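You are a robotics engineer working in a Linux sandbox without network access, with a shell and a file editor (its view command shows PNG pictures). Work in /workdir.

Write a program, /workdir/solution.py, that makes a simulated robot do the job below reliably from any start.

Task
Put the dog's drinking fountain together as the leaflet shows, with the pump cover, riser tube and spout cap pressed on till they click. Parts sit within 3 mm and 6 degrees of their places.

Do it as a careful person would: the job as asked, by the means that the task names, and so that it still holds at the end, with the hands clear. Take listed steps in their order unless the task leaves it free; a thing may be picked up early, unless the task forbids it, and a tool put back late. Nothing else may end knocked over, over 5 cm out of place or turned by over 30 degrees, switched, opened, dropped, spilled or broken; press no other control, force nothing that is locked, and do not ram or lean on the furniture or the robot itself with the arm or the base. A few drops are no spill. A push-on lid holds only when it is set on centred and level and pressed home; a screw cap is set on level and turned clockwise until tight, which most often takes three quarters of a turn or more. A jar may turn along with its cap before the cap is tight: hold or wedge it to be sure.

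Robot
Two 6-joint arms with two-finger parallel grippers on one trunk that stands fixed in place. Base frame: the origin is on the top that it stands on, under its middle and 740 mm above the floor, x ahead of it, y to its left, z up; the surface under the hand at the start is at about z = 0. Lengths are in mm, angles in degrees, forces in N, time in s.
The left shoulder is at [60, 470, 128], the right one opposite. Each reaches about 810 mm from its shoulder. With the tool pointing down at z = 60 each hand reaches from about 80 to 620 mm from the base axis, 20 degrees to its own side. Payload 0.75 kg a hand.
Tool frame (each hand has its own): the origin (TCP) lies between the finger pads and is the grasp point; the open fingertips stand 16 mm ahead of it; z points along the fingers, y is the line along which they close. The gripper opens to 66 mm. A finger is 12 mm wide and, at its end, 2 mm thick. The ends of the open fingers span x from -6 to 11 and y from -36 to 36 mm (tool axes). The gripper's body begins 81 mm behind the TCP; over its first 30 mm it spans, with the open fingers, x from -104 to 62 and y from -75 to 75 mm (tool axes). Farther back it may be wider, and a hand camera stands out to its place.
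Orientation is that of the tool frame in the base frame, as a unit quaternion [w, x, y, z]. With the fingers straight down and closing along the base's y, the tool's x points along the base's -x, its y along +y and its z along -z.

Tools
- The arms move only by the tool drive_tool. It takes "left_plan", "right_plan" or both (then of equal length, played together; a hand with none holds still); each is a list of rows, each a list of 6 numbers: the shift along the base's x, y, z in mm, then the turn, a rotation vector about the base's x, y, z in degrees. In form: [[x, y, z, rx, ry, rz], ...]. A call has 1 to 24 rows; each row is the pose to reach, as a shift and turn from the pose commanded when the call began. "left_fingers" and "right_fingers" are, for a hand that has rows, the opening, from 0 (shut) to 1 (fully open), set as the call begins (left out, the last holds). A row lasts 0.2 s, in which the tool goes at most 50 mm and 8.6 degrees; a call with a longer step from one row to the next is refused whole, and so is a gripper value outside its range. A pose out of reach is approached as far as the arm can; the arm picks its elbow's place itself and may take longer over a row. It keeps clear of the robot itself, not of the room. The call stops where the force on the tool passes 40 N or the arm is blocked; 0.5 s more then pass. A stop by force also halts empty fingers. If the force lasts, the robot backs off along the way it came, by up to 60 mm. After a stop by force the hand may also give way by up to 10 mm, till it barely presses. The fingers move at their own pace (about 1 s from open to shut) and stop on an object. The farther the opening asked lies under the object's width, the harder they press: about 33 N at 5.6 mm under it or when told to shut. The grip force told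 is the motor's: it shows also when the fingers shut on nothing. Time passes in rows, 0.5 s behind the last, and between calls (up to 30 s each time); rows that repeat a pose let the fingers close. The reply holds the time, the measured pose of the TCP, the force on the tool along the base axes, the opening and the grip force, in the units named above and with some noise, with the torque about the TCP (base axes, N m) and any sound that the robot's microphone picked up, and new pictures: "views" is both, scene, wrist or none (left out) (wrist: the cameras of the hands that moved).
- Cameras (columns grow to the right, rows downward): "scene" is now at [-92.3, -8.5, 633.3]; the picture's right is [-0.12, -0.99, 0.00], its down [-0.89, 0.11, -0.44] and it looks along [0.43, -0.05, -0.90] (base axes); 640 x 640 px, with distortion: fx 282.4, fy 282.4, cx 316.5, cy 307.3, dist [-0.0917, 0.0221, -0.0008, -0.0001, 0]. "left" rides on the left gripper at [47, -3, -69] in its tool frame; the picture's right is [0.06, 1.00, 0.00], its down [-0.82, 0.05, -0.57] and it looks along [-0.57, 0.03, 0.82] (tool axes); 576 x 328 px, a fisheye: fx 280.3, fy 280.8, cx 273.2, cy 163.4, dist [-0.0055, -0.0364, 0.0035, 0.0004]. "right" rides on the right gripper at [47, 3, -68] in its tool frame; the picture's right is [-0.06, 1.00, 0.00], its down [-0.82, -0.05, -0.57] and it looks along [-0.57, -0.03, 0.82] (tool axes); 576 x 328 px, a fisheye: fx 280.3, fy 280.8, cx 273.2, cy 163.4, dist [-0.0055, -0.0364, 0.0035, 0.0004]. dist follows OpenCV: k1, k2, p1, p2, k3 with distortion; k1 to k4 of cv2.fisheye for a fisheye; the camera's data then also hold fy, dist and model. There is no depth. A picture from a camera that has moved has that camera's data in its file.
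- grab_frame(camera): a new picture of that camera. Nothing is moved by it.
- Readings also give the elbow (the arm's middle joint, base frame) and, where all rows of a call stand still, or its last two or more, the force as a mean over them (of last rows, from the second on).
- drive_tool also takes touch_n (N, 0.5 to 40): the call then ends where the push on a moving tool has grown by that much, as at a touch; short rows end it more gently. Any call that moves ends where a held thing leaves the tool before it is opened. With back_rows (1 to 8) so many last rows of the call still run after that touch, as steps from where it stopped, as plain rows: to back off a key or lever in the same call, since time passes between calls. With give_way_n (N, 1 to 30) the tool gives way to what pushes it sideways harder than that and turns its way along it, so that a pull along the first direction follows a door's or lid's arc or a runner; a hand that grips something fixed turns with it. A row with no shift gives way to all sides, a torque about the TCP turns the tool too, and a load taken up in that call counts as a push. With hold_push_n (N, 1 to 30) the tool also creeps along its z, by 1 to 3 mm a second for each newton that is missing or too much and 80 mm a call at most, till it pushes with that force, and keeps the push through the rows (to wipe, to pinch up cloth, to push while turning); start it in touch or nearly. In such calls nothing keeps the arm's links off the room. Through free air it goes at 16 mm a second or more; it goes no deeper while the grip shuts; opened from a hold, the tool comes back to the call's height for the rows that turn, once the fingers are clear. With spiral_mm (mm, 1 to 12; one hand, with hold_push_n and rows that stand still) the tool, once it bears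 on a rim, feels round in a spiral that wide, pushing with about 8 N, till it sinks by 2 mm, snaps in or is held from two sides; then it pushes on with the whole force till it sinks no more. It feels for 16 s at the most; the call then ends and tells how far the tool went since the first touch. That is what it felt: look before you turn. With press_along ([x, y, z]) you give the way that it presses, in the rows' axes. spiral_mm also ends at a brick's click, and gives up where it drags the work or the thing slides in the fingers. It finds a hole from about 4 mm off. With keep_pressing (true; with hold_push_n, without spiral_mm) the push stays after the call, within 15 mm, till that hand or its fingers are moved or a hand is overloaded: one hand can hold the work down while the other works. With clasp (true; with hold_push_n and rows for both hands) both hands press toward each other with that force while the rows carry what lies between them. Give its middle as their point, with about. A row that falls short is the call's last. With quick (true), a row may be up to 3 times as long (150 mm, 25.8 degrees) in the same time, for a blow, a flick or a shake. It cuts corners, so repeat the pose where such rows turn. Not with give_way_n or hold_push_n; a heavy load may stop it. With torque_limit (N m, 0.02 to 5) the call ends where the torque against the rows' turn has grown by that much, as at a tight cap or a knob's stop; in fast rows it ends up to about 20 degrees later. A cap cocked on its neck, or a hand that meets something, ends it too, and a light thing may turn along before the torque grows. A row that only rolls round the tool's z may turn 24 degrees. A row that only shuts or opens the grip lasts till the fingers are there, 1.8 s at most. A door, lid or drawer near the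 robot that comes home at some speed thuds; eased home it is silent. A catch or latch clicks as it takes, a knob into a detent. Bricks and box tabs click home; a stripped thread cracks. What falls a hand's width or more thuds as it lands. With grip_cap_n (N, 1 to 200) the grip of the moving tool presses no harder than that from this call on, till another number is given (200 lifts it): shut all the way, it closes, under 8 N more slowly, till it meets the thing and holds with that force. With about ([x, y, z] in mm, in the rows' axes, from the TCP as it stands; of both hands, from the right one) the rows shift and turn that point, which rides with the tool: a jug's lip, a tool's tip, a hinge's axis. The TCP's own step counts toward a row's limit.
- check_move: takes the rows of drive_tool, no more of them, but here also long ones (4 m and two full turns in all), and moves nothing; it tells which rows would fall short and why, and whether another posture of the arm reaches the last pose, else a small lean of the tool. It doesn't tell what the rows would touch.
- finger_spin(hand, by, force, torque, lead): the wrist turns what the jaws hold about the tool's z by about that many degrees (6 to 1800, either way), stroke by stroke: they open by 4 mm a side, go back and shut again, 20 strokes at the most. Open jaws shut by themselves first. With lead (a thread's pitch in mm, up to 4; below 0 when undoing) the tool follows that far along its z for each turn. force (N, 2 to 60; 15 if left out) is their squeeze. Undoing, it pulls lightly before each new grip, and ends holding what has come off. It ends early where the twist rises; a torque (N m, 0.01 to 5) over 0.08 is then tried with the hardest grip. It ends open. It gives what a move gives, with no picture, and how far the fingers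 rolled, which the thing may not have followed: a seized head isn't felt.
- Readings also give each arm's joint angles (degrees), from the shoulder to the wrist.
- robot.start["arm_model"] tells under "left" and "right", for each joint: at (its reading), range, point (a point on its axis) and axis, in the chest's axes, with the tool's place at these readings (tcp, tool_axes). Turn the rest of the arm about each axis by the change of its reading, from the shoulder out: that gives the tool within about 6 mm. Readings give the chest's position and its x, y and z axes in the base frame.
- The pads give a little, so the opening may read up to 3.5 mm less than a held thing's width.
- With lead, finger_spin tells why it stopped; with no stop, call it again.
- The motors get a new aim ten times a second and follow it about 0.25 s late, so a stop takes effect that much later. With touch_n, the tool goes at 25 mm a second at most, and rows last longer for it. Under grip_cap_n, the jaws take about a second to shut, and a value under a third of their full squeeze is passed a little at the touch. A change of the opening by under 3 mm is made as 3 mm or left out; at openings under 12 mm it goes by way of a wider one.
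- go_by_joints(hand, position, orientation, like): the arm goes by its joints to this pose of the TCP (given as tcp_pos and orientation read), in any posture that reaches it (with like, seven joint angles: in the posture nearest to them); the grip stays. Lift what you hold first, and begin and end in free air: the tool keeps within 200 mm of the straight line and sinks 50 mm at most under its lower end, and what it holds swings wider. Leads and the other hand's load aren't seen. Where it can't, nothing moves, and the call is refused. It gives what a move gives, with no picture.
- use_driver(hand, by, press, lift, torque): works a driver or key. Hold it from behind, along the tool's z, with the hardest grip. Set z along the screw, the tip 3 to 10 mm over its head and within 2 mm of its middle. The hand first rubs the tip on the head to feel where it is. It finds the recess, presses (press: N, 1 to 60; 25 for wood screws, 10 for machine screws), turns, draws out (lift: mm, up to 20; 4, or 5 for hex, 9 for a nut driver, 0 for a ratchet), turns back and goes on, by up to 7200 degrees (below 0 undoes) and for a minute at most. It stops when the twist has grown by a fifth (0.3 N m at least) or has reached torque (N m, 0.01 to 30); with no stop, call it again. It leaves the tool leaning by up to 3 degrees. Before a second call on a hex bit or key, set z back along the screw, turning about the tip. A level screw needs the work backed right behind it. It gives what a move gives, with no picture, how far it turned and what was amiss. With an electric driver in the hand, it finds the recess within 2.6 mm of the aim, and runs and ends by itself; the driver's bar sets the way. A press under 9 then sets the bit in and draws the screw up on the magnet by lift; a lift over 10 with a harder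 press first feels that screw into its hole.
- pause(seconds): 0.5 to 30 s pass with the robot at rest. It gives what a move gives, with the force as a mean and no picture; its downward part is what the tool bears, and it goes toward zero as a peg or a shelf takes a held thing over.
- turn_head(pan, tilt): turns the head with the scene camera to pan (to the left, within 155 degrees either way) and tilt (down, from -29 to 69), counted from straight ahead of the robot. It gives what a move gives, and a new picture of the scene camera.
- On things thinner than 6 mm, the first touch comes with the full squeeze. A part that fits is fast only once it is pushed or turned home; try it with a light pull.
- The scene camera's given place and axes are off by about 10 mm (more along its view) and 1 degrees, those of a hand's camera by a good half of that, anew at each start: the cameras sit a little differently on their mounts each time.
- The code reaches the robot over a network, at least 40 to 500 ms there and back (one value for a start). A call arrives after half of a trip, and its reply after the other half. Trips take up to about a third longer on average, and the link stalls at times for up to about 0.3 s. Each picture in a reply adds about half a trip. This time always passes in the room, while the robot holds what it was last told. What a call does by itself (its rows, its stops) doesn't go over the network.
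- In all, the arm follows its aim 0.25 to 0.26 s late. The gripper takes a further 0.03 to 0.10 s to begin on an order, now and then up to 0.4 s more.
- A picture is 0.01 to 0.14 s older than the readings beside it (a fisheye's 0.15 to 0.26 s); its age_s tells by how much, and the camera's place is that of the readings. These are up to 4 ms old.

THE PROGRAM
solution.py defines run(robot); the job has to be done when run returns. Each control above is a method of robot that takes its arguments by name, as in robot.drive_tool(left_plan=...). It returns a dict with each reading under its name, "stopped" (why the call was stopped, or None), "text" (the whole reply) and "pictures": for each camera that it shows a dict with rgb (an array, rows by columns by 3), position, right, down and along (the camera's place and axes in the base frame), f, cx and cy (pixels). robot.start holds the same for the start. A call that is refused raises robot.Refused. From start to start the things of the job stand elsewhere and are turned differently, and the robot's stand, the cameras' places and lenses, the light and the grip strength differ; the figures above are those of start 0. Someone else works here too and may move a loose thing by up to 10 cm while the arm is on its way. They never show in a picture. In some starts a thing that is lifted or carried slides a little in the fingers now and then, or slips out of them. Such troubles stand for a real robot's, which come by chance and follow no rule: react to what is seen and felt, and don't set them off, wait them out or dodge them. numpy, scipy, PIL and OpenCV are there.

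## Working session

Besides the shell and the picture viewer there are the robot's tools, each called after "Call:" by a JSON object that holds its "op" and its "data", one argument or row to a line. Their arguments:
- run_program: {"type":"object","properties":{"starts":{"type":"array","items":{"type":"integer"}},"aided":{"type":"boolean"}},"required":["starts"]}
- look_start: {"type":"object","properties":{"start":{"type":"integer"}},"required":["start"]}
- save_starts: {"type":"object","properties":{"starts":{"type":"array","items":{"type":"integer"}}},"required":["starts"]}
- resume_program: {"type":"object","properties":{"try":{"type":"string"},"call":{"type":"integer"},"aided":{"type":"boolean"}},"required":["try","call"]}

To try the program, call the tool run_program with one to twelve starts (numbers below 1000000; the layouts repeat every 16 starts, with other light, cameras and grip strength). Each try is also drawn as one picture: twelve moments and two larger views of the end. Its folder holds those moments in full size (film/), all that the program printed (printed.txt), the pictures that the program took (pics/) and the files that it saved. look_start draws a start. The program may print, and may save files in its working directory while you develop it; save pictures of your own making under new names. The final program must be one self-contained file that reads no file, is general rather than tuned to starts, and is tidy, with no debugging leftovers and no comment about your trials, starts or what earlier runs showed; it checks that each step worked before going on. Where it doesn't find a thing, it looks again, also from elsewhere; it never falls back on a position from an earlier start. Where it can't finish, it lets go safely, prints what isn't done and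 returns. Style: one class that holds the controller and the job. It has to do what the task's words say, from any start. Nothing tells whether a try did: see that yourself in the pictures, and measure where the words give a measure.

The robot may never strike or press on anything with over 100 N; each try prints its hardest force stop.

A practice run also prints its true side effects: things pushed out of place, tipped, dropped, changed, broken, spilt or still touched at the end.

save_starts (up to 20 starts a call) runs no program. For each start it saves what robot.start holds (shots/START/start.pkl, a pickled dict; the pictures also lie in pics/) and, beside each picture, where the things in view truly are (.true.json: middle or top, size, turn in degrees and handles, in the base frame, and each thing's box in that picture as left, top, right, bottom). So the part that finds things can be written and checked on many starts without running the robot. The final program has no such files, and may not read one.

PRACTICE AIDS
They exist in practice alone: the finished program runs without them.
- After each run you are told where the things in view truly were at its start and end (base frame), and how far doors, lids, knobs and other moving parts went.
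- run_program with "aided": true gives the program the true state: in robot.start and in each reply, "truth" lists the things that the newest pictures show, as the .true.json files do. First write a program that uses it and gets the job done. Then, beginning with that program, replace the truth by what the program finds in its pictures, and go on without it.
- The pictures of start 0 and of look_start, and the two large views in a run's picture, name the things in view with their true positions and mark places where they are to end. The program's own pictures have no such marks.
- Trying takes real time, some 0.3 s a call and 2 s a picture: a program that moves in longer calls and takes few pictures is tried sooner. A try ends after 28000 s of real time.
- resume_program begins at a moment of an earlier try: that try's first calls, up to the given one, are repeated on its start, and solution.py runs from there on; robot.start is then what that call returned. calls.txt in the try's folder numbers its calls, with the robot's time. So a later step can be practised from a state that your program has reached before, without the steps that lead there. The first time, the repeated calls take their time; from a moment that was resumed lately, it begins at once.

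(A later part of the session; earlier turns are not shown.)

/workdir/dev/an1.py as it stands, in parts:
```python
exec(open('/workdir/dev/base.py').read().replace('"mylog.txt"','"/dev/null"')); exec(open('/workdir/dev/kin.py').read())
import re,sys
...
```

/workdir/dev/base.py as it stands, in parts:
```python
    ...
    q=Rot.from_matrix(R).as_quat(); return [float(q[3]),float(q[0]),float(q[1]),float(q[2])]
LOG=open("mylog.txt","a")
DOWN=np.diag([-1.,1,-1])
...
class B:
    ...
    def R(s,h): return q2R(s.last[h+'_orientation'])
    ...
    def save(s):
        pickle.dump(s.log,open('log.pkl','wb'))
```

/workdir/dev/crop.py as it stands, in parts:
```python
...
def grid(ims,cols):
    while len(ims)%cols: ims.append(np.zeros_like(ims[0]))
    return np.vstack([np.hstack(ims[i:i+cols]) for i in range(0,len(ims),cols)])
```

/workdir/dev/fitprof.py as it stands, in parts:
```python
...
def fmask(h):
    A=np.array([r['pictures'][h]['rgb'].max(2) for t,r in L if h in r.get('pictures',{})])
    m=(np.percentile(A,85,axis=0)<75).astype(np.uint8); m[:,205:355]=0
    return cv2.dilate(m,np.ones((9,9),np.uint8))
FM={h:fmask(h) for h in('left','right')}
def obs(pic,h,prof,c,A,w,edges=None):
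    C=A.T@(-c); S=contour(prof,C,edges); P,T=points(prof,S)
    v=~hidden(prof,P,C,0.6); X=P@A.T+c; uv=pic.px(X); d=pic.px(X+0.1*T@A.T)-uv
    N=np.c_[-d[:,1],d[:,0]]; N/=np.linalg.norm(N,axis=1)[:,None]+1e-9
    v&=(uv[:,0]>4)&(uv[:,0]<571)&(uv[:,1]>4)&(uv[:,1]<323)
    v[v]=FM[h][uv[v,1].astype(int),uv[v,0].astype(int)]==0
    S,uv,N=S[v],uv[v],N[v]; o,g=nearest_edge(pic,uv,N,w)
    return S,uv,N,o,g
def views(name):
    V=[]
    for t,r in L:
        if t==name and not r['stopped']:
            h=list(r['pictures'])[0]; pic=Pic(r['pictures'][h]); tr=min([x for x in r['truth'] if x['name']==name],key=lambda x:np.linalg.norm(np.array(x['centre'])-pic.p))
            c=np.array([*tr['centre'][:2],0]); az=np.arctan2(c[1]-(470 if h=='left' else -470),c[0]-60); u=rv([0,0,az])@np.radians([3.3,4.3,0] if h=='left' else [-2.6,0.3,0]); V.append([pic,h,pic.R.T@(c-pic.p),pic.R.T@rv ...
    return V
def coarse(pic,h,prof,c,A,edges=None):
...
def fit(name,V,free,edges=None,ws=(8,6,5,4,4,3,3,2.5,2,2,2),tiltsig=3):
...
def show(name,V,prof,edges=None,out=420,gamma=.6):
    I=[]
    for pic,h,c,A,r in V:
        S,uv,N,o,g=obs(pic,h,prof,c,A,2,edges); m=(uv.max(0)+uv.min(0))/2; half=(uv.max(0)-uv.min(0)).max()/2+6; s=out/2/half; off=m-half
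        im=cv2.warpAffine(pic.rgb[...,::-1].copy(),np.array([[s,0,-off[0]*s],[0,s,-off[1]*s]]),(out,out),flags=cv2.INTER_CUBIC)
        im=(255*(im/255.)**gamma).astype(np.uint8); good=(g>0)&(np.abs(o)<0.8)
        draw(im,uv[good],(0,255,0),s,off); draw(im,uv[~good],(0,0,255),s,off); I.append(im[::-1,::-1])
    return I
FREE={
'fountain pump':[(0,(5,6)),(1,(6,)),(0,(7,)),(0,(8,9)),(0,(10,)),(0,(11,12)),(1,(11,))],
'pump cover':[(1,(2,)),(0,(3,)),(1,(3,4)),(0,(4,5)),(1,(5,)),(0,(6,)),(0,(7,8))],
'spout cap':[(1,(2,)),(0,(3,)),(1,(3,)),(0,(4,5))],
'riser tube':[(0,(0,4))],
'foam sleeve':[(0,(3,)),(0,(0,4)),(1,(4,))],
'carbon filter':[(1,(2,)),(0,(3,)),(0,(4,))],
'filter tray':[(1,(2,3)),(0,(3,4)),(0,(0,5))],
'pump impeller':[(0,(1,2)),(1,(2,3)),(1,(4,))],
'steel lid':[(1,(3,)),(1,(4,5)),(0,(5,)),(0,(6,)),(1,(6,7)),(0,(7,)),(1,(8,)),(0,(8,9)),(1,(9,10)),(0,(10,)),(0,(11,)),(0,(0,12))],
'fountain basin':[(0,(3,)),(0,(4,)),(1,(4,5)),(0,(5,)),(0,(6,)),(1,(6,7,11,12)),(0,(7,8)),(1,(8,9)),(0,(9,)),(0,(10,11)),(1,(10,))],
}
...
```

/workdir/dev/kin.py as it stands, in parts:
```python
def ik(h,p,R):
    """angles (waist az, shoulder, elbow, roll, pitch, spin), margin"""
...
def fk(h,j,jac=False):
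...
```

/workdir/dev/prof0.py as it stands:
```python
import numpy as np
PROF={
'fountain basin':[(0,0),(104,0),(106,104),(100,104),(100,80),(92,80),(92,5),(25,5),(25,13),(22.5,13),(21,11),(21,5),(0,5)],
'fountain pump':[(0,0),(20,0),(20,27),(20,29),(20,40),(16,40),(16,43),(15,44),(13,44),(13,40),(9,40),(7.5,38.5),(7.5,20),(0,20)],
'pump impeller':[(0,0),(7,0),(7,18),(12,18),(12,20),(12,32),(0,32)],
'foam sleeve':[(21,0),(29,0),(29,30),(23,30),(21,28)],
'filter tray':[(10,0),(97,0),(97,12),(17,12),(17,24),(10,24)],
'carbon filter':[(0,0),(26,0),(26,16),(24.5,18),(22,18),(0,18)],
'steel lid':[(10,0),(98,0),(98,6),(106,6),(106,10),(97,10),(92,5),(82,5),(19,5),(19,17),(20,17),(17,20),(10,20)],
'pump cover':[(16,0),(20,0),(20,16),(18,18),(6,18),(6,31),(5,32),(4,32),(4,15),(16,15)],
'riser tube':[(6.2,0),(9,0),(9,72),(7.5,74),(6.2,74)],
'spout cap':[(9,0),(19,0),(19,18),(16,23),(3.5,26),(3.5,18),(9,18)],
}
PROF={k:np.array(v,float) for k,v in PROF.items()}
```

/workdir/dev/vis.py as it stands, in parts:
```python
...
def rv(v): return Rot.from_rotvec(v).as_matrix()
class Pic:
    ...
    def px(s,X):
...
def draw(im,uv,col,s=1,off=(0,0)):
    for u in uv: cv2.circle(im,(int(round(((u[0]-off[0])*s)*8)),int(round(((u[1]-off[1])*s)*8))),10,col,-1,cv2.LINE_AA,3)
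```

View /workdir/pics/a.png

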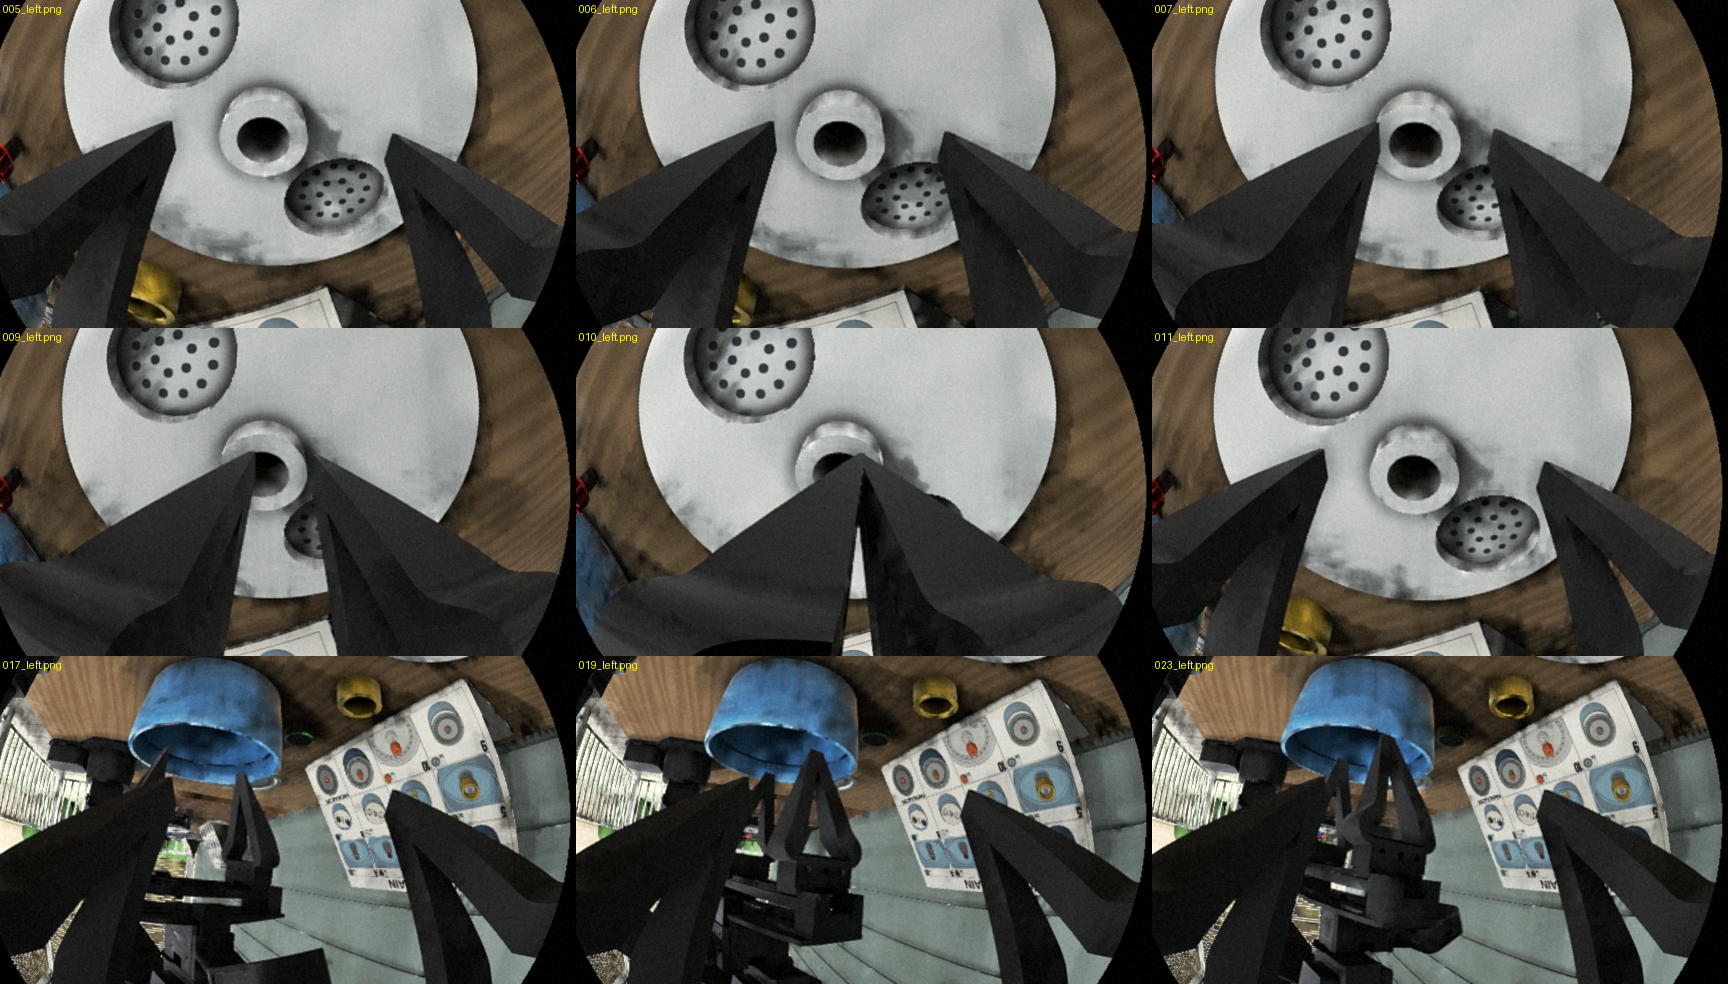

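```bash
cd /workdir; cat > dev/fitfing.py <<'E'
import sys; sys.path.insert(0,'/workdir/dev')
from vis import *; from crop import grid
np.set_printoptions(suppress=True,precision=2,linewidth=200)
def q2R(q): return Rot.from_quat([q[1],q[2],q[3],q[0]]).as_matrix()
def mount(r,h):
    pic=Pic(r['pictures'][h]); R=q2R(r[h+'_orientation']); return pic,R.T@(pic.p-r[h+'_tcp_pos']),R.T@pic.R
sets=[]
L=pickle.load(open('/workdir/runs/006_start9/log.pkl','rb'))
sets.append([(*mount(r,'left'),r['left_opening']) for t,r in L if t=='fing' and r['left_opening']>5]); print([x[3] for x in sets[0]])
for s in range(16):
    r=pickle.load(open(f'/workdir/shots/{s}/start.pkl','rb'))
    for h in ('left','right'): sets.append([(*mount(r,h),r[h+'_opening'])])
for s in sets[1:9]: print(s[0][1],Rot.from_matrix(s[0][2]).as_euler('xyz',degrees=True),s[0][0].d['f'],s[0][0].d['cx'],s[0][0].d['cy'])
# corners: outer near back, outer near tip, inner near tip, inner far tip, inner far back
G0=np.array([(21,12,-30),(8,2,16),(8,0,16),(-3,0,16),(-15,0,-30)],float)
def samples(G,w):
    P=[];T=[]
    for sg in (1,-1):
        Q=(G+[0,w/2,0])*[1,sg,1]
        for i,j,n,a,b in ((0,1,30,0.1,.97),(2,3,6,.2,.8),(3,4,30,.04,.8)):
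            t=np.linspace(a,b,n)[:,None]; P.append(Q[i]+t*(Q[j]-Q[i])); T.append(np.tile(sg*(Q[j]-Q[i])/np.linalg.norm(Q[j]-Q[i]),(n,1)))
    return np.vstack(P),np.vstack(T)
def proj(v,x,P): return v[0].px((P-v[1]-x[:3])@(v[2]@rv(x[3:6]/57.3)))
def ob(v,x,G,w):
    P,T=samples(G,v[3]); uv=proj(v,x,P); d=proj(v,x,P+.1*T)-uv; N=np.c_[-d[:,1],d[:,0]]; N/=np.linalg.norm(N,axis=1)[:,None]
    o=np.arange(-w-1,w+1.01,.5); g=(uv[:,None]+N[:,None]*o[None,:,None]).astype(np.float32)
    val=cv2.remap(v[0].img,g[...,0],g[...,1],1,borderMode=cv2.BORDER_REPLICATE).max(2)
    Gd=(val[:,3:-1]-val[:,1:-3])*SG; o=o[2:-2]; k=np.clip((Gd*np.exp(-.5*(o/w)**2)).argmax(1),1,len(o)-2); r=np.arange(len(uv)); a,b,c=Gd[r,k-1],Gd[r,k],Gd[r,k+1]
    return uv,N,o[k]+np.clip(.25*(a-c)/np.minimum(a-2*b+c,-1e-6),-.5,.5),np.clip(b/10,0,1)
SG=1
def shp(y):
    G=G0.copy(); G[0,:2]+=y[0:2]; G[1,0]+=y[2]; G[2,0]+=y[2]; G[1,1]+=y[3]; G[3,0]+=y[4]; G[4,:2]+=y[5:7]; G[1:,1]+=y[7]; return G
if __name__=='__main__':
    X=np.zeros((len(sets),6)); y=np.zeros(8)
    v=sets[0][0]; uv,N,o,g=ob(v,X[0],G0,20); 
    if v[0].img.max(2)[int(uv[45,1]+15*N[45,1]),int(uv[45,0]+15*N[45,0])]<v[0].img.max(2)[int(uv[45,1]-15*N[45,1]),int(uv[45,0]-15*N[45,0])]: SG=-1
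    print('SG',SG)
    for w in (30,25,20,12,8,5,3,2,2):
        O=[[ob(v,x,shp(y),w) for v in s] for s,x in zip(sets,X)]
        def res(p):
            X=p[8:].reshape(-1,6); G=shp(p[:8]); out=[]
            for s,x,Os in zip(sets,X,O):
                for v,(uv,N,o,g) in zip(s,Os): out.append((((proj(v,x,samples(G,v[3])[0])-uv)*N).sum(1)-o)*g/(w/2))
                out.append(x/[3,3,3,.5,.5,.5]*.4)
            return np.concatenate(out+[p[:8]/20])
        import scipy.sparse as sp
        n=[132*len(s)+6 for s in sets]; S=sp.lil_matrix((sum(n)+8,8+6*len(sets))); S[:,:8]=1; k=0
        for i,m in enumerate(n): S[k:k+m,8+6*i:14+6*i]=1; k+=m
        p=least_squares(res,np.r_[y,X.ravel()],jac_sparsity=S,loss='soft_l1',f_scale=.5,max_nfev=12).x; y=p[:8]; X=p[8:].reshape(-1,6)
    print(shp(y)); print(X[:12]); print('mean',X[1::2].mean(0),X[2::2].mean(0),'sd',X.std(0)); print([round(float(np.median(np.abs(o[0][2]))),2) for o in O])
    I=[]
    for v,x in [(v,X[0]) for v in sets[0][:4]]+[(s[0],x) for s,x in list(zip(sets,X))[1:3]]:
        im=cv2.resize((255*(v[0].rgb[...,::-1]/255.)**.6).astype(np.uint8),None,fx=1.4,fy=1.4); uv,N,o,g=ob(v,x,shp(y),2)
        draw(im,uv[np.abs(o)<.7]+.15,(0,255,0),1.4); draw(im,uv[np.abs(o)>=.7]+.15,(0,0,255),1.4); I.append(im[100:])
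    cv2.imwrite('/workdir/pics/a.png',grid(I,2))
E
time python3 dev/fitfing.py
```

```text
[65.9, 50.0, 33.1, 16.9, 65.9]
[ 47.68  -2.86 -68.56] [-35.21   0.02  86.57] 280.3 273.2 163.4
[ 47.72   3.04 -68.56] [-35.05   0.01  93.38] 280.3 273.2 163.4
[ 46.28  -2.94 -68.47] [-35.12  -0.06  86.56] 280.3 273.2 163.4
[ 46.17   1.76 -68.69] [-35.17  -0.05  93.41] 280.3 273.2 163.4
[ 47.61  -2.55 -68.54] [-34.96   0.07  86.57] 280.3 273.2 163.4
[ 47.36   3.72 -68.49] [-35.01   0.    93.49] 280.3 273.2 163.4
[ 46.34  -3.14 -68.26] [-34.99   0.08  86.66] 280.3 273.2 163.4
[ 46.46   1.85 -68.66] [-35.08  -0.    93.55] 280.3 273.2 163.4
SG -1
[[ 26.21   2.09 -30.  ]
 [  8.73   7.7   16.  ]
 [  8.73  -2.46  16.  ]
 [  4.86  -2.46  16.  ]
 [-20.62  -0.99 -30.  ]]
[[ -6.66   0.9   21.23   1.31   1.36  -4.28]
 [  6.17  12.53  -8.91  -4.42  -0.34   1.18]
 [  4.75  -1.47  -4.46   3.96   0.01  -5.9 ]
 [ -2.65  -2.21  11.99   0.4   -0.23   4.09]
 [ -5.14  -0.79  -5.78   4.46  -1.73  -0.19]
 [ -6.87  -1.92  10.19   1.28   3.94   2.33]
 [  7.55  -5.19  12.23   0.19   6.71   1.11]
 [  4.89   5.66 -11.02   0.15  -1.55   4.01]
 [ -8.96  -1.3   25.43  -0.91   0.58  -0.25]
 [  9.56  -2.06  -1.66   0.44  -0.14  -1.45]
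 [  3.33   0.9   -9.26  -1.14  -0.28  -4.68]
 [ -0.53   4.46   2.89  -2.06   0.42  -0.03]]
mean [-0.58 -1.72  3.06  0.12  0.08  1.81] [ 0.82 -1.04 -1.74 -0.02  1.12 -0.16] sd [ 4.9   5.14 12.12  2.79  2.33  3.02]
[1.41, 1.65, 1.5, 0.98, 1.0, 0.92, 1.3, 1.25, 1.37, 1.5, 1.22, 1.1, 1.56, 1.0, 1.58, 1.12, 1.31, 1.36, 1.43, 1.44, 1.22, 1.01, 1.57, 1.49, 1.05, 1.5, 1.01, 0.89, 1.0, 0.96, 1.12, 1.49, 0.51]
real	0m12.159s
user	0m11.884s
sys	0m0.319s
```

View /workdir/pics/a.png

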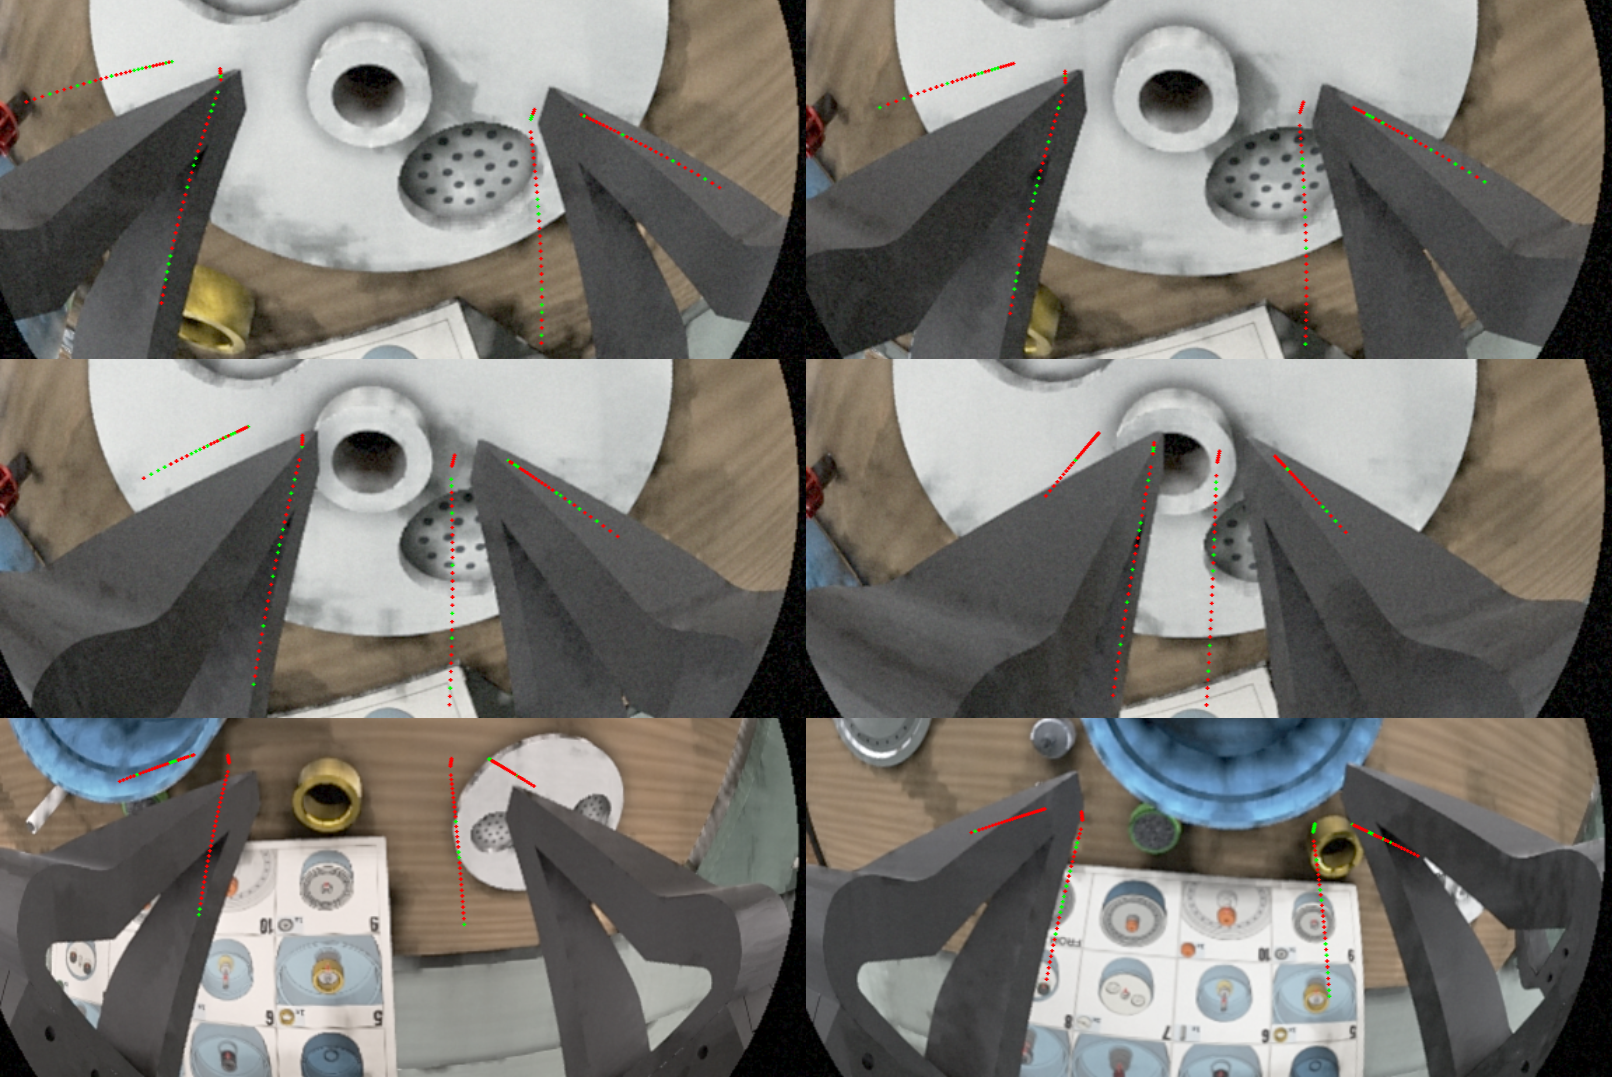

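```bash
cd /workdir; python3 - <<'E'
s=open('dev/fitfing.py').read()
a=s.index("    v=sets[0][0]; uv,N"); b=s.index("    for w in (30")
s=s[:a]+'''    def coarse(v):
        best=(-1e9,)
        g=v[0].img.max(2)
        for dz in range(-18,19,3):
          for dx in np.arange(-9,9.1,1):
            for dy in np.arange(-9,9.1,1):
                x=np.r_[v[2]@[dx,dy,dz],0,0,0]; P,T=samples(G0,v[3]); P=P[::2];T=T[::2]; uv=proj(v,x,P); d=proj(v,x,P+.1*T)-uv; N=np.c_[-d[:,1],d[:,0]]; N/=np.linalg.norm(N,axis=1)[:,None]
                q=np.stack([uv+4*N,uv-4*N]).astype(np.float32); val=cv2.remap(g,q[...,0],q[...,1],1); sc=np.clip(val[0]-val[1],-30,30).mean()
                if sc>best[0]: best=(sc,x)
        return best
    import os
    if os.path.exists('/tmp/X.npy'): X=np.load('/tmp/X.npy')
    else:
        X=np.array([coarse(s[0])[1] for s in sets]); np.save('/tmp/X.npy',X)
'''+s[b:]
s=s.replace("(30,25,20,12,8,5,3,2,2)","(12,10,8,6,5,3,2,2,2)").replace("out.append(x/[3,3,3,.5,.5,.5]*.4)","out.append(np.r_[s[0][2].T@x[:3],x[3:]]/[3,3,7,.5,.5,.5]*.4)")
s=s.replace("G0=np.array([(21,12,-30),(8,2,16),(8,0,16),(-3,0,16),(-15,0,-30)],float)","G0=np.array([(21,20,-30),(8,1,16),(8,0,16),(-3,0,16),(-15,0,-30)],float)")
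s=s.replace("print(X[:12])","X_=X.copy(); X_[:,:3]=[s[0][2].T@x[:3] for s,x in zip(sets,X)]; print(X_[:12],X_.std(0))")
open('dev/fitfing.py','w').write(s)
E
time python3 dev/fitfing.py | tail -22
```

```text
[ 47.36   3.72 -68.49] [-35.01   0.    93.49] 280.3 273.2 163.4
[ 46.34  -3.14 -68.26] [-34.99   0.08  86.66] 280.3 273.2 163.4
[ 46.46   1.85 -68.66] [-35.08  -0.    93.55] 280.3 273.2 163.4
[[ 16.79  22.09 -30.  ]
 [  7.24   3.06  16.  ]
 [  7.24  -0.14  16.  ]
 [ -2.15  -0.14  16.  ]
 [-19.06   4.63 -30.  ]]
[[ -1.79  -4.91  13.74   0.24  -0.4    0.19]
 [ -3.73   3.53  -4.59   0.39   1.65  -1.37]
 [ -6.15   4.41   1.73   0.32   0.04  -0.74]
 [  1.29  -1.42 -12.77   0.04   0.62  -0.28]
 [  6.93  -2.85   1.72  -0.26  -0.23   0.14]
 [  0.9   -0.97  13.34  -0.65   0.08  -0.18]
 [  2.09   3.01  10.8    0.11   0.18   0.26]
 [  1.05  -0.24  -3.74  -0.24  -0.13   0.38]
 [  0.26  -0.82  -2.58  -0.95   0.01   0.1 ]
 [  1.37   8.79   4.55   1.09  -0.17   0.2 ]
 [  0.85  -5.08  -2.78   0.19  -0.27   0.65]
 [  2.56   4.37   7.93   0.32   0.01   0.14]] [2.88 4.15 7.36 0.54 0.43 0.52]
mean [ 0.48  0.31  0.32 -0.04  0.13 -0.1 ] [-2.17 -0.2   0.61  0.07 -0.16 -0.2 ] sd [5.33 2.98 6.51 0.54 0.43 0.52]
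[0.37, 0.21, 0.32, 0.24, 0.27, 0.11, 0.15, 0.14, 0.13, 0.66, 0.28, 0.23, 0.66, 0.24, 0.33, 0.12, 0.12, 0.15, 0.13, 0.12, 0.28, 0.23, 0.22, 0.17, 0.25, 0.16, 0.46, 0.32, 1.05, 0.15, 0.17, 0.13, 0.14]
real	0m44.495s
user	0m44.403s
sys	0m0.197s
```

View /workdir/pics/a.png

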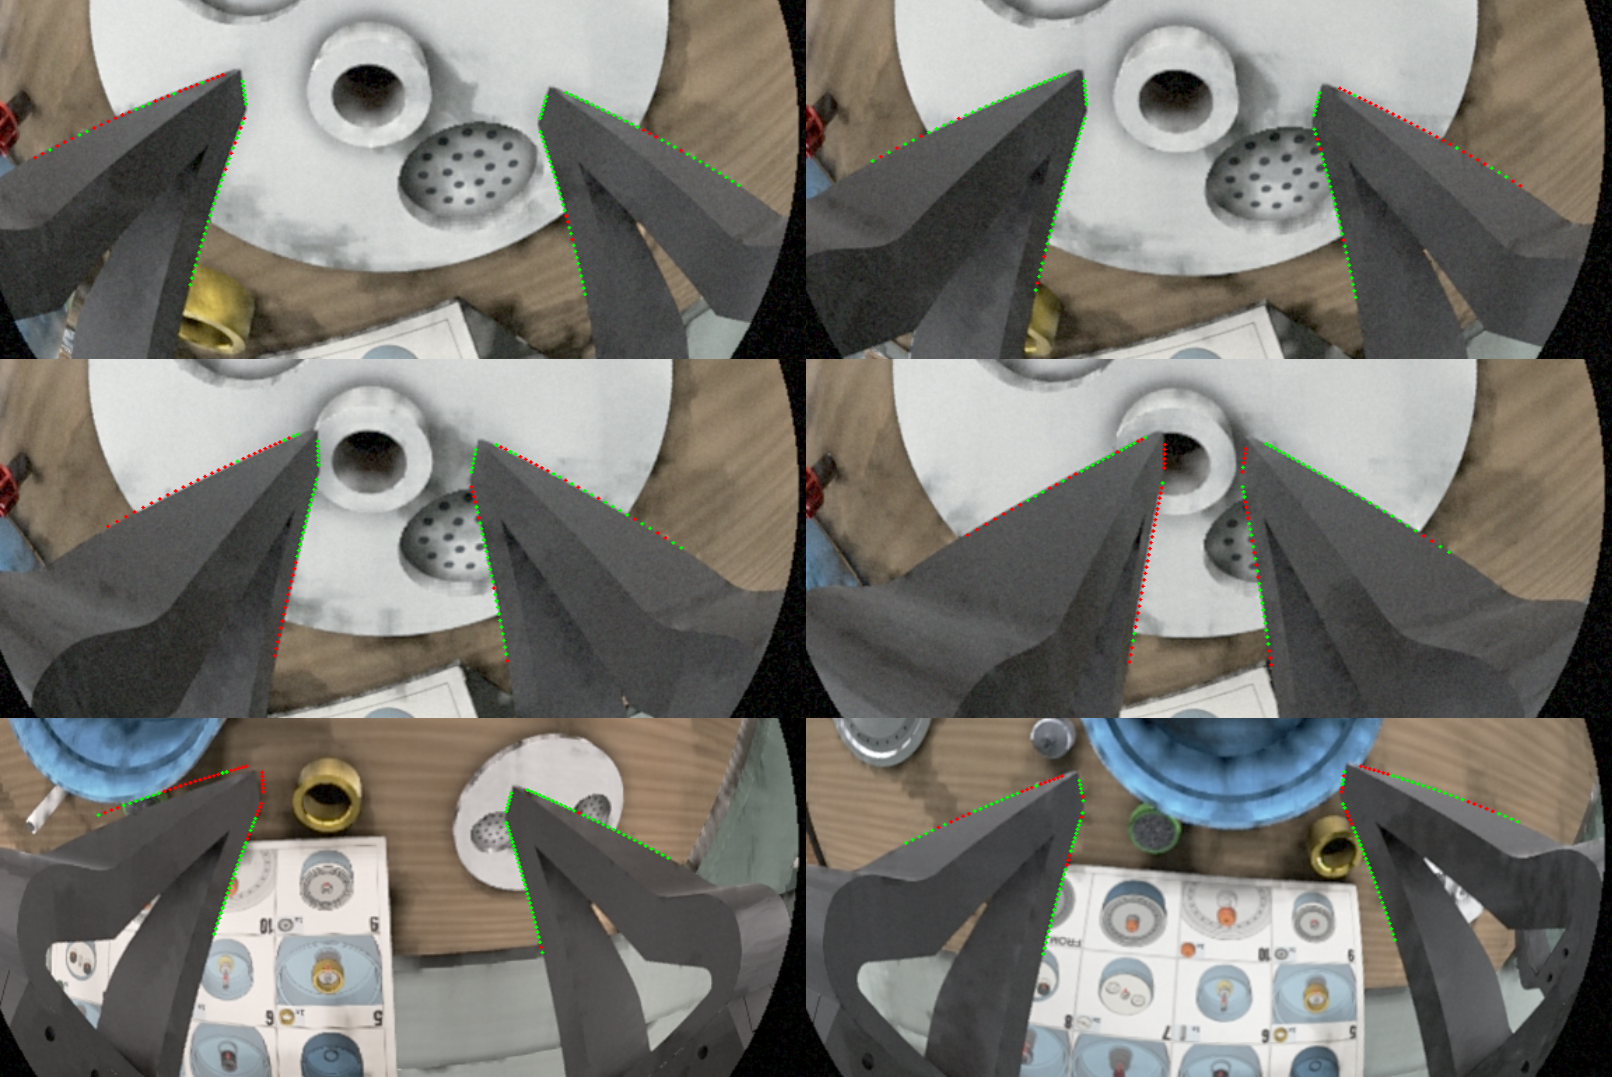

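```bash
cd /workdir; python3 - <<'E'
s=open('dev/prof0.py').read()
import re
def setp(name,v):
    global s
    s=re.sub(r"'%s':\[.*\],"%name,"'%s':%s,"%(name,v),s)
setp('fountain basin','[(0,0),(98,0),(106,104),(100.5,104),(99.3,75),(92,75),(84,6),(25,6),(25,13),(22,13),(20.8,11),(20.8,6),(0,6)]')
setp('filter tray','[(9.5,0),(97,0),(97,11),(16,11),(16,24),(9.5,24)]')
setp('steel lid','[(9.4,0),(99,0),(99,3),(106,3),(106,6),(94,6),(88,3),(82,3),(70,3),(20,5),(20,17),(17,20),(9.4,20)]')
setp('spout cap','[(9,0),(19,0),(19,16),(16,22.7),(3.7,26),(3.7,20),(9,20)]')
setp('foam sleeve','[(21,0),(29,0),(29,30),(22,30),(21,28)]')
setp('riser tube','[(6,0),(9,0),(9,72),(7.5,74),(6,74)]')
open('dev/prof0.py','w').write(s)
E
cat > dev/an2.py <<'E'
import sys; sys.path.insert(0,'/workdir/dev')
import fitprof as F
from fitprof import *
F.L=L=pickle.load(open('/workdir/runs/006_start9/log.pkl','rb'))
F.FM['right']=fmask('right') if False else None
A=np.array([r['pictures']['right']['rgb'].max(2) for t,r in L if 'right' in r.get('pictures',{})])
m=(np.percentile(A,85,axis=0)<70).astype(np.uint8); m[:,205:345]=0; F.FM['right']=cv2.dilate(m,np.ones((9,9),np.uint8))
name='fountain basin'; V=[];tags=[]
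for t,r in L:
    if t in('hyst','var'):
        pic=Pic(r['pictures']['right']); c=np.array([260,-126,0.]); V.append([pic,'right',pic.R.T@(c-pic.p),pic.R.T.copy(),r]); tags.append(t)
E=[2,3,4,5,6,8,9]
for v in V:
    v[2]=coarse(v[0],v[1],PROF[name],v[2],v[3],E); fit(name,[v],[],E,ws=(14,12,10,8,6,4,3,2,2),tiltsig=10)
p=fit(name,V[::2],[(0,(3,)),(0,(4,)),(1,(4,5)),(0,(5,)),(0,(6,)),(1,(6,7,11,12)),(0,(7,8)),(1,(8,9)),(0,(9,))],E,ws=(2,2,2,2,2,2)); print([tuple(map(float,x.round(1))) for x in p])
PROF[name]=p
for v in V: fit(name,[v],[],E,ws=(3,2,2),tiltsig=10)
np.set_printoptions(precision=2)
for t,v in zip(tags,V):
    S,uv,N,o,g=obs(v[0],'right',p,v[2],v[3],2,E)
    r=v[4]; az=np.radians(r['right_joint angles'][0]); Z=rv([0,0,az]).T
    print(t,np.round(r['right_joint angles']).astype(int)[[0,1,3,4,5,6]],'up',np.degrees(Z@v[0].R@v[3][:,2])[:2],'pos',Z@(v[0].R@v[2]+v[0].p-[260,-126,0]),round(((g>0)&(abs(o)<.8)).mean(),2))
pickle.dump([(v[2],v[3],{k:x for k,x in v[4].items() if k!='pictures'},v[0].p,v[0].R) for v in V],open('/tmp/basinfits.pkl','wb'))
cv2.imwrite('/workdir/pics/a.png',grid(show(name,V[9::3],p,E,out=400),4))
E
python3 dev/an2.py
```

```text
[(0.0, 0.0), (98.0, 0.0), (106.0, 104.0), (100.7, 104.0), (99.3, 74.7), (92.2, 74.7), (83.8, 5.7), (24.9, 5.7), (24.9, 14.5), (21.9, 14.5), (20.8, 11.0), (20.8, 5.7), (0.0, 5.7)]
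hyst [59  8 96  1 76 -1] up [ 1.55 -0.23] pos [-6.13  3.6  -1.21] 0.77
hyst [59 10 95  1 77 -1] up [ 1.48 -0.17] pos [-6.07  3.47 -0.96] 0.75
hyst [59 10 95  1 77 -1] up [ 1.32 -0.19] pos [-6.12  3.52 -1.08] 0.81
hyst [59 10 95  1 76 -1] up [ 1.73 -0.19] pos [-5.96  3.66 -0.95] 0.79
hyst [59 10 96  1 76 -1] up [ 1.74 -0.18] pos [-5.81  3.58 -0.78] 0.8
hyst [59  9 95  1 77 -1] up [ 1.57 -0.07] pos [-6.13  3.45 -1.06] 0.8
hyst [59  9 95  1 76 -1] up [ 1.86 -0.24] pos [-5.8   3.69 -1.05] 0.79
hyst [59  9 95  1 76 -1] up [ 1.59 -0.35] pos [-5.95  3.54 -1.04] 0.79
hyst [59  8 96  1 76 -1] up [ 1.54 -0.13] pos [-6.07  3.79 -1.11] 0.78
hyst [59 10 95  1 76 -1] up [ 1.23 -0.24] pos [-6.21  3.62 -1.18] 0.78
var [ 59  10  93   1  79 -46] up [ 1.14 -0.06] pos [-8.39  2.4  -1.05] 0.77
var [ 59  10  92   1  80 -90] up [ 0.52 -0.59] pos [-9.05 -0.32 -1.01] 0.77
var [  52   10   92   15   81 -100] up [ 0.52 -0.62] pos [-8.6   0.38 -0.52] 0.8
var [ 53   4 102  14  67 -56] up [ 0.92 -0.22] pos [-7.77  2.85 -1.04] 0.81
var [ 59   0 106   1  60  -2] up [ 1.64 -0.21] pos [-5.65  3.49 -2.42] 0.81
var [ 59  -8 119   2  40  -2] up [ 1.4  -0.15] pos [-4.59  2.36 -3.23] 0.8
var [ 65   2 104 -12  65  54] up [ 1.82 -0.69] pos [-3.67  1.24 -2.58] 0.8
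var [ 68   9  94 -16  79 101] up [ 1.68 -1.37] pos [-3.08 -0.96 -1.93] 0.81
var [60  9 94 -1 78 91] up [ 1.84 -0.71] pos [-2.07  0.49 -1.45] 0.8
var [60  9 94  0 78 45] up [ 1.69 -0.76] pos [-3.55  3.25 -1.25] 0.81
var [59 18 81  1 96  0] up [ 1.28 -0.48] pos [-6.69  4.06 -0.03] 0.77
var [ 59  -4 109   1  76  -1] up [ 1.44 -0.33] pos [-5.68  3.25 -3.02] 0.7
var [ 59 -19 122   1  78  -1] up [ 1.5  -0.46] pos [-5.59  3.48 -4.82] 0.76
var [ 68  -5 106   1  79   8] up [0.85 0.57] pos [-7.35  3.28 -3.48] 0.56
var [ 50  -5 106   1  79 -10] up [ 1.6  -0.23] pos [-6.34  4.43 -2.35] 0.8
var [59  7 86  1 88 -1] up [ 1.63 -0.26] pos [-7.73  3.84 -2.04] 0.83
var [59  8 93  1 78 -1] up [ 1.28 -0.21] pos [-6.56  3.52 -1.34] 0.75
var [ 59  11 100   1  70  -1] up [ 1.14 -0.24] pos [-5.6   3.7  -0.95] 0.74
var [ 59  13 103   1  64  -1] up [ 1.51 -0.31] pos [-4.3   3.21 -0.32] 0.69
var [59  9 94  1 78 -1] up [ 1.75 -0.31] pos [-5.9   3.71 -1.05] 0.78
```

```bash
cd /workdir; cat > dev/an3.py <<'E'
import sys; sys.path.insert(0,'/workdir/dev')
import fitprof as F
from fitprof import *
exec(open('/workdir/dev/base.py').read().replace('"mylog.txt"','"/dev/null"').replace('class B','class B_')); exec(open('/workdir/dev/kin.py').read())
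np.set_printoptions(precision=2)
D={'left':[],'right':[]}
for name in PROF:
    if 'impeller' in name: continue
    V=views(name); E={'fountain basin':[2,3,4,5,6,8,9],'fountain pump':[1,4,7,8,10,11],'steel lid':[4,5,6,7,8,11,12]}.get(name)
    for v in V:
        v[2]=coarse(v[0],v[1],PROF[name],v[2],v[3],E); fit(name,[v],[],E,ws=(8,6,4,3,2,2,2),tiltsig=3)
        S,uv,N,o,g=obs(v[0],v[1],PROF[name],v[2],v[3],2,E); q=((g>0)&(abs(o)<.8)).mean()
        r=v[4]; tr=min([x for x in r['truth'] if x['name']==name],key=lambda x:np.linalg.norm(np.array(x['centre'])-v[0].p))
        if q>.6: D[v[1]].append((name,v[2],v[3][:,2],r,v[0].p,v[0].R,np.array([*tr['centre'][:2],0.])))
D['r9']=[('fountain basin',c,A[:,2],r,p,R,np.array([260,-126,0.])) for c,A,r,p,R in pickle.load(open('/tmp/basinfits.pkl','rb'))]
for k in D:
    for d in D[k]: d[3].pop('pictures',None)
pickle.dump(D,open('/tmp/D.pkl','wb'))
E
python3 dev/an3.py
cat > dev/an4.py <<'E'
import sys; sys.path.insert(0,'/workdir/dev')
from vis import *
exec(open('/workdir/dev/base.py').read().replace('"mylog.txt"','"/dev/null"').replace('class B','class B_')); exec(open('/workdir/dev/kin.py').read())
np.set_printoptions(suppress=True,precision=2,linewidth=200)
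D=pickle.load(open('/tmp/D.pkl','rb'))
def cam(h,d,x):
    r=d[3]; p=np.array(r[h+'_tcp_pos']); R=q2R(r[h+'_orientation']); j=ik(h,p,R)
    mp=R.T@(d[4]-p); mR=R.T@d[5]
    a=np.radians([j[1]+11.3-90,j[1]+j[2]-90,j[1]+j[2]+j[4]-90]); c=np.cos(a)
    g=np.array([0,c[0]*.6+c[1]*.35+.08*c[2],c[1]*.8+.2*c[2],0,c[2],0])
    j=j+x[:6]+g*[0,x[6],x[7],0,x[8],0]
    p,R=fk(h,j); sh=np.array([60.,470. if h=='left' else -470.,0]); Bm=rv(np.r_[x[18:20],0]/57.3); p=Bm@(p-sh)+sh+x[15:18]; R=Bm@R
    return p+R@(mp+x[9:12]),R@mR@rv(x[12:15]/57.3)
for k in D:
    h='left' if k=='left' else 'right'
    for label,sig in (('offs',[2]*6+[1e-3]*3+[6]*3+[.6]*3+[1e-3]*5),('offs+flex',[2]*6+[2]*3+[6]*3+[.6]*3+[1e-3]*5),('all',[2]*6+[2]*3+[6]*3+[.6]*3+[8]*3+[1]*2)):
        def res(x,raw=False):
            out=[]
            for d in D[k]:
                p,R=cam(h,d,x); big=d[0] in('fountain basin','filter tray','steel lid')
                e=np.r_[p+R@d[1]-d[6],np.degrees(R@d[2])[:2]]; out.append(e if raw else e/([.5,.5,.7,.3,.3] if big else [.6,.6,1.2,1,1]))
            return np.array(out) if raw else np.r_[np.ravel(out),x/sig]
        x=least_squares(res,np.zeros(20),loss='soft_l1',x_scale=sig).x; e=res(x,True)
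        print(k,len(e),label,'mad',np.median(np.abs(e),0)*1.48,'\n   dq',x[:6],'flex',x[6:9],'mount',x[9:15],'base',x[15:])
E
python3 dev/an4.py
```

```text
left 17 offs mad [0.8  2.66 1.23 0.21 0.3 ] 
   dq [-0.64  1.1  -1.81  4.97 -3.16  6.81] flex [0. 0. 0.] mount [ 14.74 -17.1    3.03  -0.26  -1.01  -0.04] base [-0. -0. -0.  0. -0.]
left 17 offs+flex mad [0.71 2.7  1.29 0.45 0.19] 
   dq [-0.63 -1.4  -1.12  4.93 -3.18  6.93] flex [1.69 0.77 0.91] mount [ 10.21 -16.75   7.61  -0.23  -0.95  -0.04] base [-0. -0. -0.  0. -0.]
left 17 all mad [0.29 0.38 0.33 0.14 0.25] 
   dq [-1.02  0.78  0.03  4.26 -3.72  7.09] flex [-0.26 -0.54 -0.39] mount [ 5.05  2.8   2.94 -0.22 -0.41 -0.05] base [-14.86  -4.6   -1.86   0.02  -0.41]
right 18 offs mad [0.95 3.87 2.58 0.47 0.36] 
   dq [-0.73  0.74 -0.99  0.34  2.59  0.5 ] flex [-0. -0.  0.] mount [ 2.25  0.38 -3.6   0.12  0.09  0.04] base [ 0. -0. -0.  0.  0.]
right 18 offs+flex mad [0.84 3.56 1.9  0.36 0.46] 
   dq [-0.72  2.74 -1.47  0.4   2.68  0.26] flex [-1.85 -0.45 -0.2 ] mount [ 5.51  0.16 -5.69  0.04  0.07  0.01] base [ 0. -0. -0.  0.  0.]
right 18 all mad [0.63 0.34 0.92 0.27 0.32] 
   dq [-0.12  0.97 -0.    0.54  2.13 -0.48] flex [-0.64 -0.08  0.51] mount [ 2.38  2.77 -1.29  0.11 -0.2  -0.22] base [ 8.41 -3.07  3.75  0.35 -0.  ]
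r9 30 offs mad [0.24 0.25 0.31 0.16 0.21] 
   dq [ 0.67 -0.24  0.42 -0.81 -1.36  0.06] flex [ 0. -0. -0.] mount [ 0.77 -5.56 -1.62 -0.28  0.45  0.35] base [-0. -0. -0.  0. -0.]
r9 30 offs+flex mad [0.21 0.25 0.23 0.16 0.2 ] 
   dq [ 0.67 -0.37  0.68 -0.81 -1.4   0.06] flex [ 0.22 -0.29  0.01] mount [ 0.65 -5.55 -1.72 -0.26  0.45  0.34] base [-0. -0. -0.  0. -0.]
r9 30 all mad [0.14 0.22 0.18 0.13 0.23] 
   dq [ 0.47  0.71  0.1  -0.81 -0.74  0.06] flex [-0.62 -1.21  0.28] mount [ 0.6  -5.62 -1.91 -0.28  0.47  0.35] base [-3.3  -2.94 -2.56 -0.01 -0.01]
```

```bash
cd /workdir; cat > dev/an5.py <<'E'
import sys; sys.path.insert(0,'/workdir/dev')
from vis import *
exec(open('/workdir/dev/base.py').read().replace('"mylog.txt"','"/dev/null"').replace('class B','class B_')); exec(open('/workdir/dev/kin.py').read())
np.set_printoptions(suppress=True,precision=2,linewidth=200)
L=pickle.load(open('/workdir/runs/006_start9/log.pkl','rb'))
h='right';M=[];E=[];E2=[]
for t,r in L:
    j=np.array(r[h+'_joint angles'])[[0,1,3,4,5,6]]; p,R=fk(h,j)
    E.append(np.r_[p-r[h+'_tcp_pos'],Rot.from_matrix(R@q2R(r[h+'_orientation']).T).as_rotvec(degrees=True)])
    if h in r.get('pictures',{}):
        pic=Pic(r['pictures'][h]); Rq=q2R(r[h+'_orientation'])
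        M.append(np.r_[Rq.T@(pic.p-r[h+'_tcp_pos']),Rot.from_matrix(Rq.T@pic.R).as_euler('xyz',degrees=True),R.T@(pic.p-p),Rot.from_matrix(R.T@pic.R).as_euler('xyz',degrees=True)])
print('fk(joints)-pose',np.mean(E,0),np.std(E,0)); print('mount',np.mean(M,0),np.std(M,0))
S=np.array([np.r_[r['left_tcp_pos'],r['left_orientation'],r['left_joint angles']] for t,r in L[-14:]]); np.set_printoptions(precision=3); print(S)
D=pickle.load(open('/workdir/runs/005_start8/data.pkl','rb'))
np.set_printoptions(precision=1)
print(np.array([np.r_[d[2][2],d[7]-np.array(d[9])[[0,1,3,4,5,6]],d[9][1],d[9][3],d[9][5]] for d in D[36:68:2]]))
E
python3 dev/an5.py
```

```text
Traceback (most recent call last):
  File "/workdir/dev/an5.py", line 8, in <module>
    j=np.array(r[h+'_joint angles'])[[0,1,3,4,5,6]]; p,R=fk(h,j)
               ~^^^^^^^^^^^^^^^^^^^
KeyError: 'right_joint angles'
```

```bash
cd /workdir; sed -i 's/^for t,r in L:$/print([list(r.keys()) for t,r in L if t=="gripper"][0])\nfor t,r in L:\n    if t=="gripper": continue/' dev/an5.py; python3 dev/an5.py
```

```text
['stopped', 'text', 'taken', 'truth', 'pictures']
fk(joints)-pose [ 0.17  0.25 -0.33 -0.02  0.02  0.04] [0.25 0.19 0.29 0.06 0.07 0.06]
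mount [ 46.73   3.48 -68.51 -35.07  -0.07  93.45  47.03   3.6  -68.87 -35.09  -0.06  93.48] [0.41 0.37 0.15 0.06 0.06 0.05 0.34 0.38 0.26 0.07 0.04 0.05]
[[298.6   351.    202.9     0.      0.003   1.     -0.004  26.2   -17.4     0.    113.      0.4    84.2    25.9  ]
 [298.6   351.    202.9     0.      0.003   1.     -0.004  26.2   -17.4     0.    113.      0.4    84.2    25.9  ]
 [298.6   351.    202.9     0.      0.003   1.     -0.004  26.2   -17.4     0.    113.      0.4    84.2    25.9  ]
 [298.6   351.    202.9     0.      0.003   1.     -0.004  26.2   -17.3     0.    113.      0.4    84.2    25.9  ]
 [298.6   351.    202.9     0.      0.003   1.     -0.004  26.2   -17.3     0.    113.      0.4    84.2    25.9  ]
 [298.6   351.    202.9     0.      0.003   1.     -0.004  26.2   -17.3     0.    113.      0.4    84.2    25.9  ]
 [298.6   351.    202.9     0.      0.002   1.     -0.004  26.2   -17.3     0.    113.      0.4    84.2    25.9  ]
 [298.6   351.    202.9     0.      0.002   1.     -0.004  26.2   -17.3     0.    113.      0.4    84.2    25.9  ]
 [298.7   351.    202.9     0.      0.002   1.     -0.004  26.2   -17.3     0.    113.      0.4    84.2    25.9  ]
 [298.7   351.    202.8     0.      0.002   1.     -0.004  26.2   -17.3     0.    113.      0.4    84.2    25.9  ]
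 [298.7   351.    202.8     0.      0.002   1.     -0.004  26.2   -17.3     0.    113.      0.4    84.2    25.9  ]
 [298.7   351.    202.8     0.      0.002   1.     -0.004  26.2   -17.3     0.    113.      0.4    84.2    25.9  ]
 [298.7   351.1   202.8     0.      0.002   1.     -0.004  26.2   -17.3     0.    113.      0.4    84.2    25.9  ]
 [298.7   351.1   202.8     0.      0.002   1.     -0.004  26.2   -17.3     0.    113.      0.4    84.2    25.9  ]]
[[ -3.    0.2   0.4  -0.2  -0.9  -0.6  -0.1  31.9  54.6  93.9]
 [ -9.    0.2   0.3   0.7  -0.9  -1.1   0.1  31.9  55.   93.2]
 [-15.    0.2   0.2   0.7  -0.9  -1.    0.2  32.   56.2  92. ]
 [-21.    0.3   0.1   0.3  -0.9  -0.9   0.2  32.1  57.7  90.7]
 [-21.    0.3   0.1  -0.5  -0.9  -0.4   0.2  32.1  58.5  90.2]
 [-15.    0.3   0.2  -1.1  -1.    0.1   0.2  32.   58.   90.9]
 [ -9.    0.3   0.2  -1.1  -1.    0.1   0.3  32.   56.8  92. ]
 [ -3.    0.3   0.3  -1.2  -1.    0.1   0.3  32.   55.6  93.2]
 [  3.    0.3   0.4  -1.2  -1.    0.1   0.3  32.   54.2  94.5]
 [  9.    0.3   0.6  -1.   -1.   -0.1   0.3  32.   52.6  95.9]
 [ 15.    0.4   0.7  -1.   -1.    0.    0.3  32.1  51.1  97.1]
 [ 21.    0.4   0.6  -1.   -1.   -0.    0.3  32.4  49.5  98.5]
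 [ 21.    0.4   0.2   0.2  -1.   -0.6   0.3  32.8  48.3  99.1]
 [ 15.    0.4  -0.    0.2  -1.   -0.7   0.3  32.8  49.9  97.8]
 [  9.    0.4  -0.2   0.1  -1.   -0.5   0.3  32.8  51.5  96.3]
 [  3.    0.4  -0.4   0.1  -1.   -0.5   0.3  32.8  52.9  95.1]]
```

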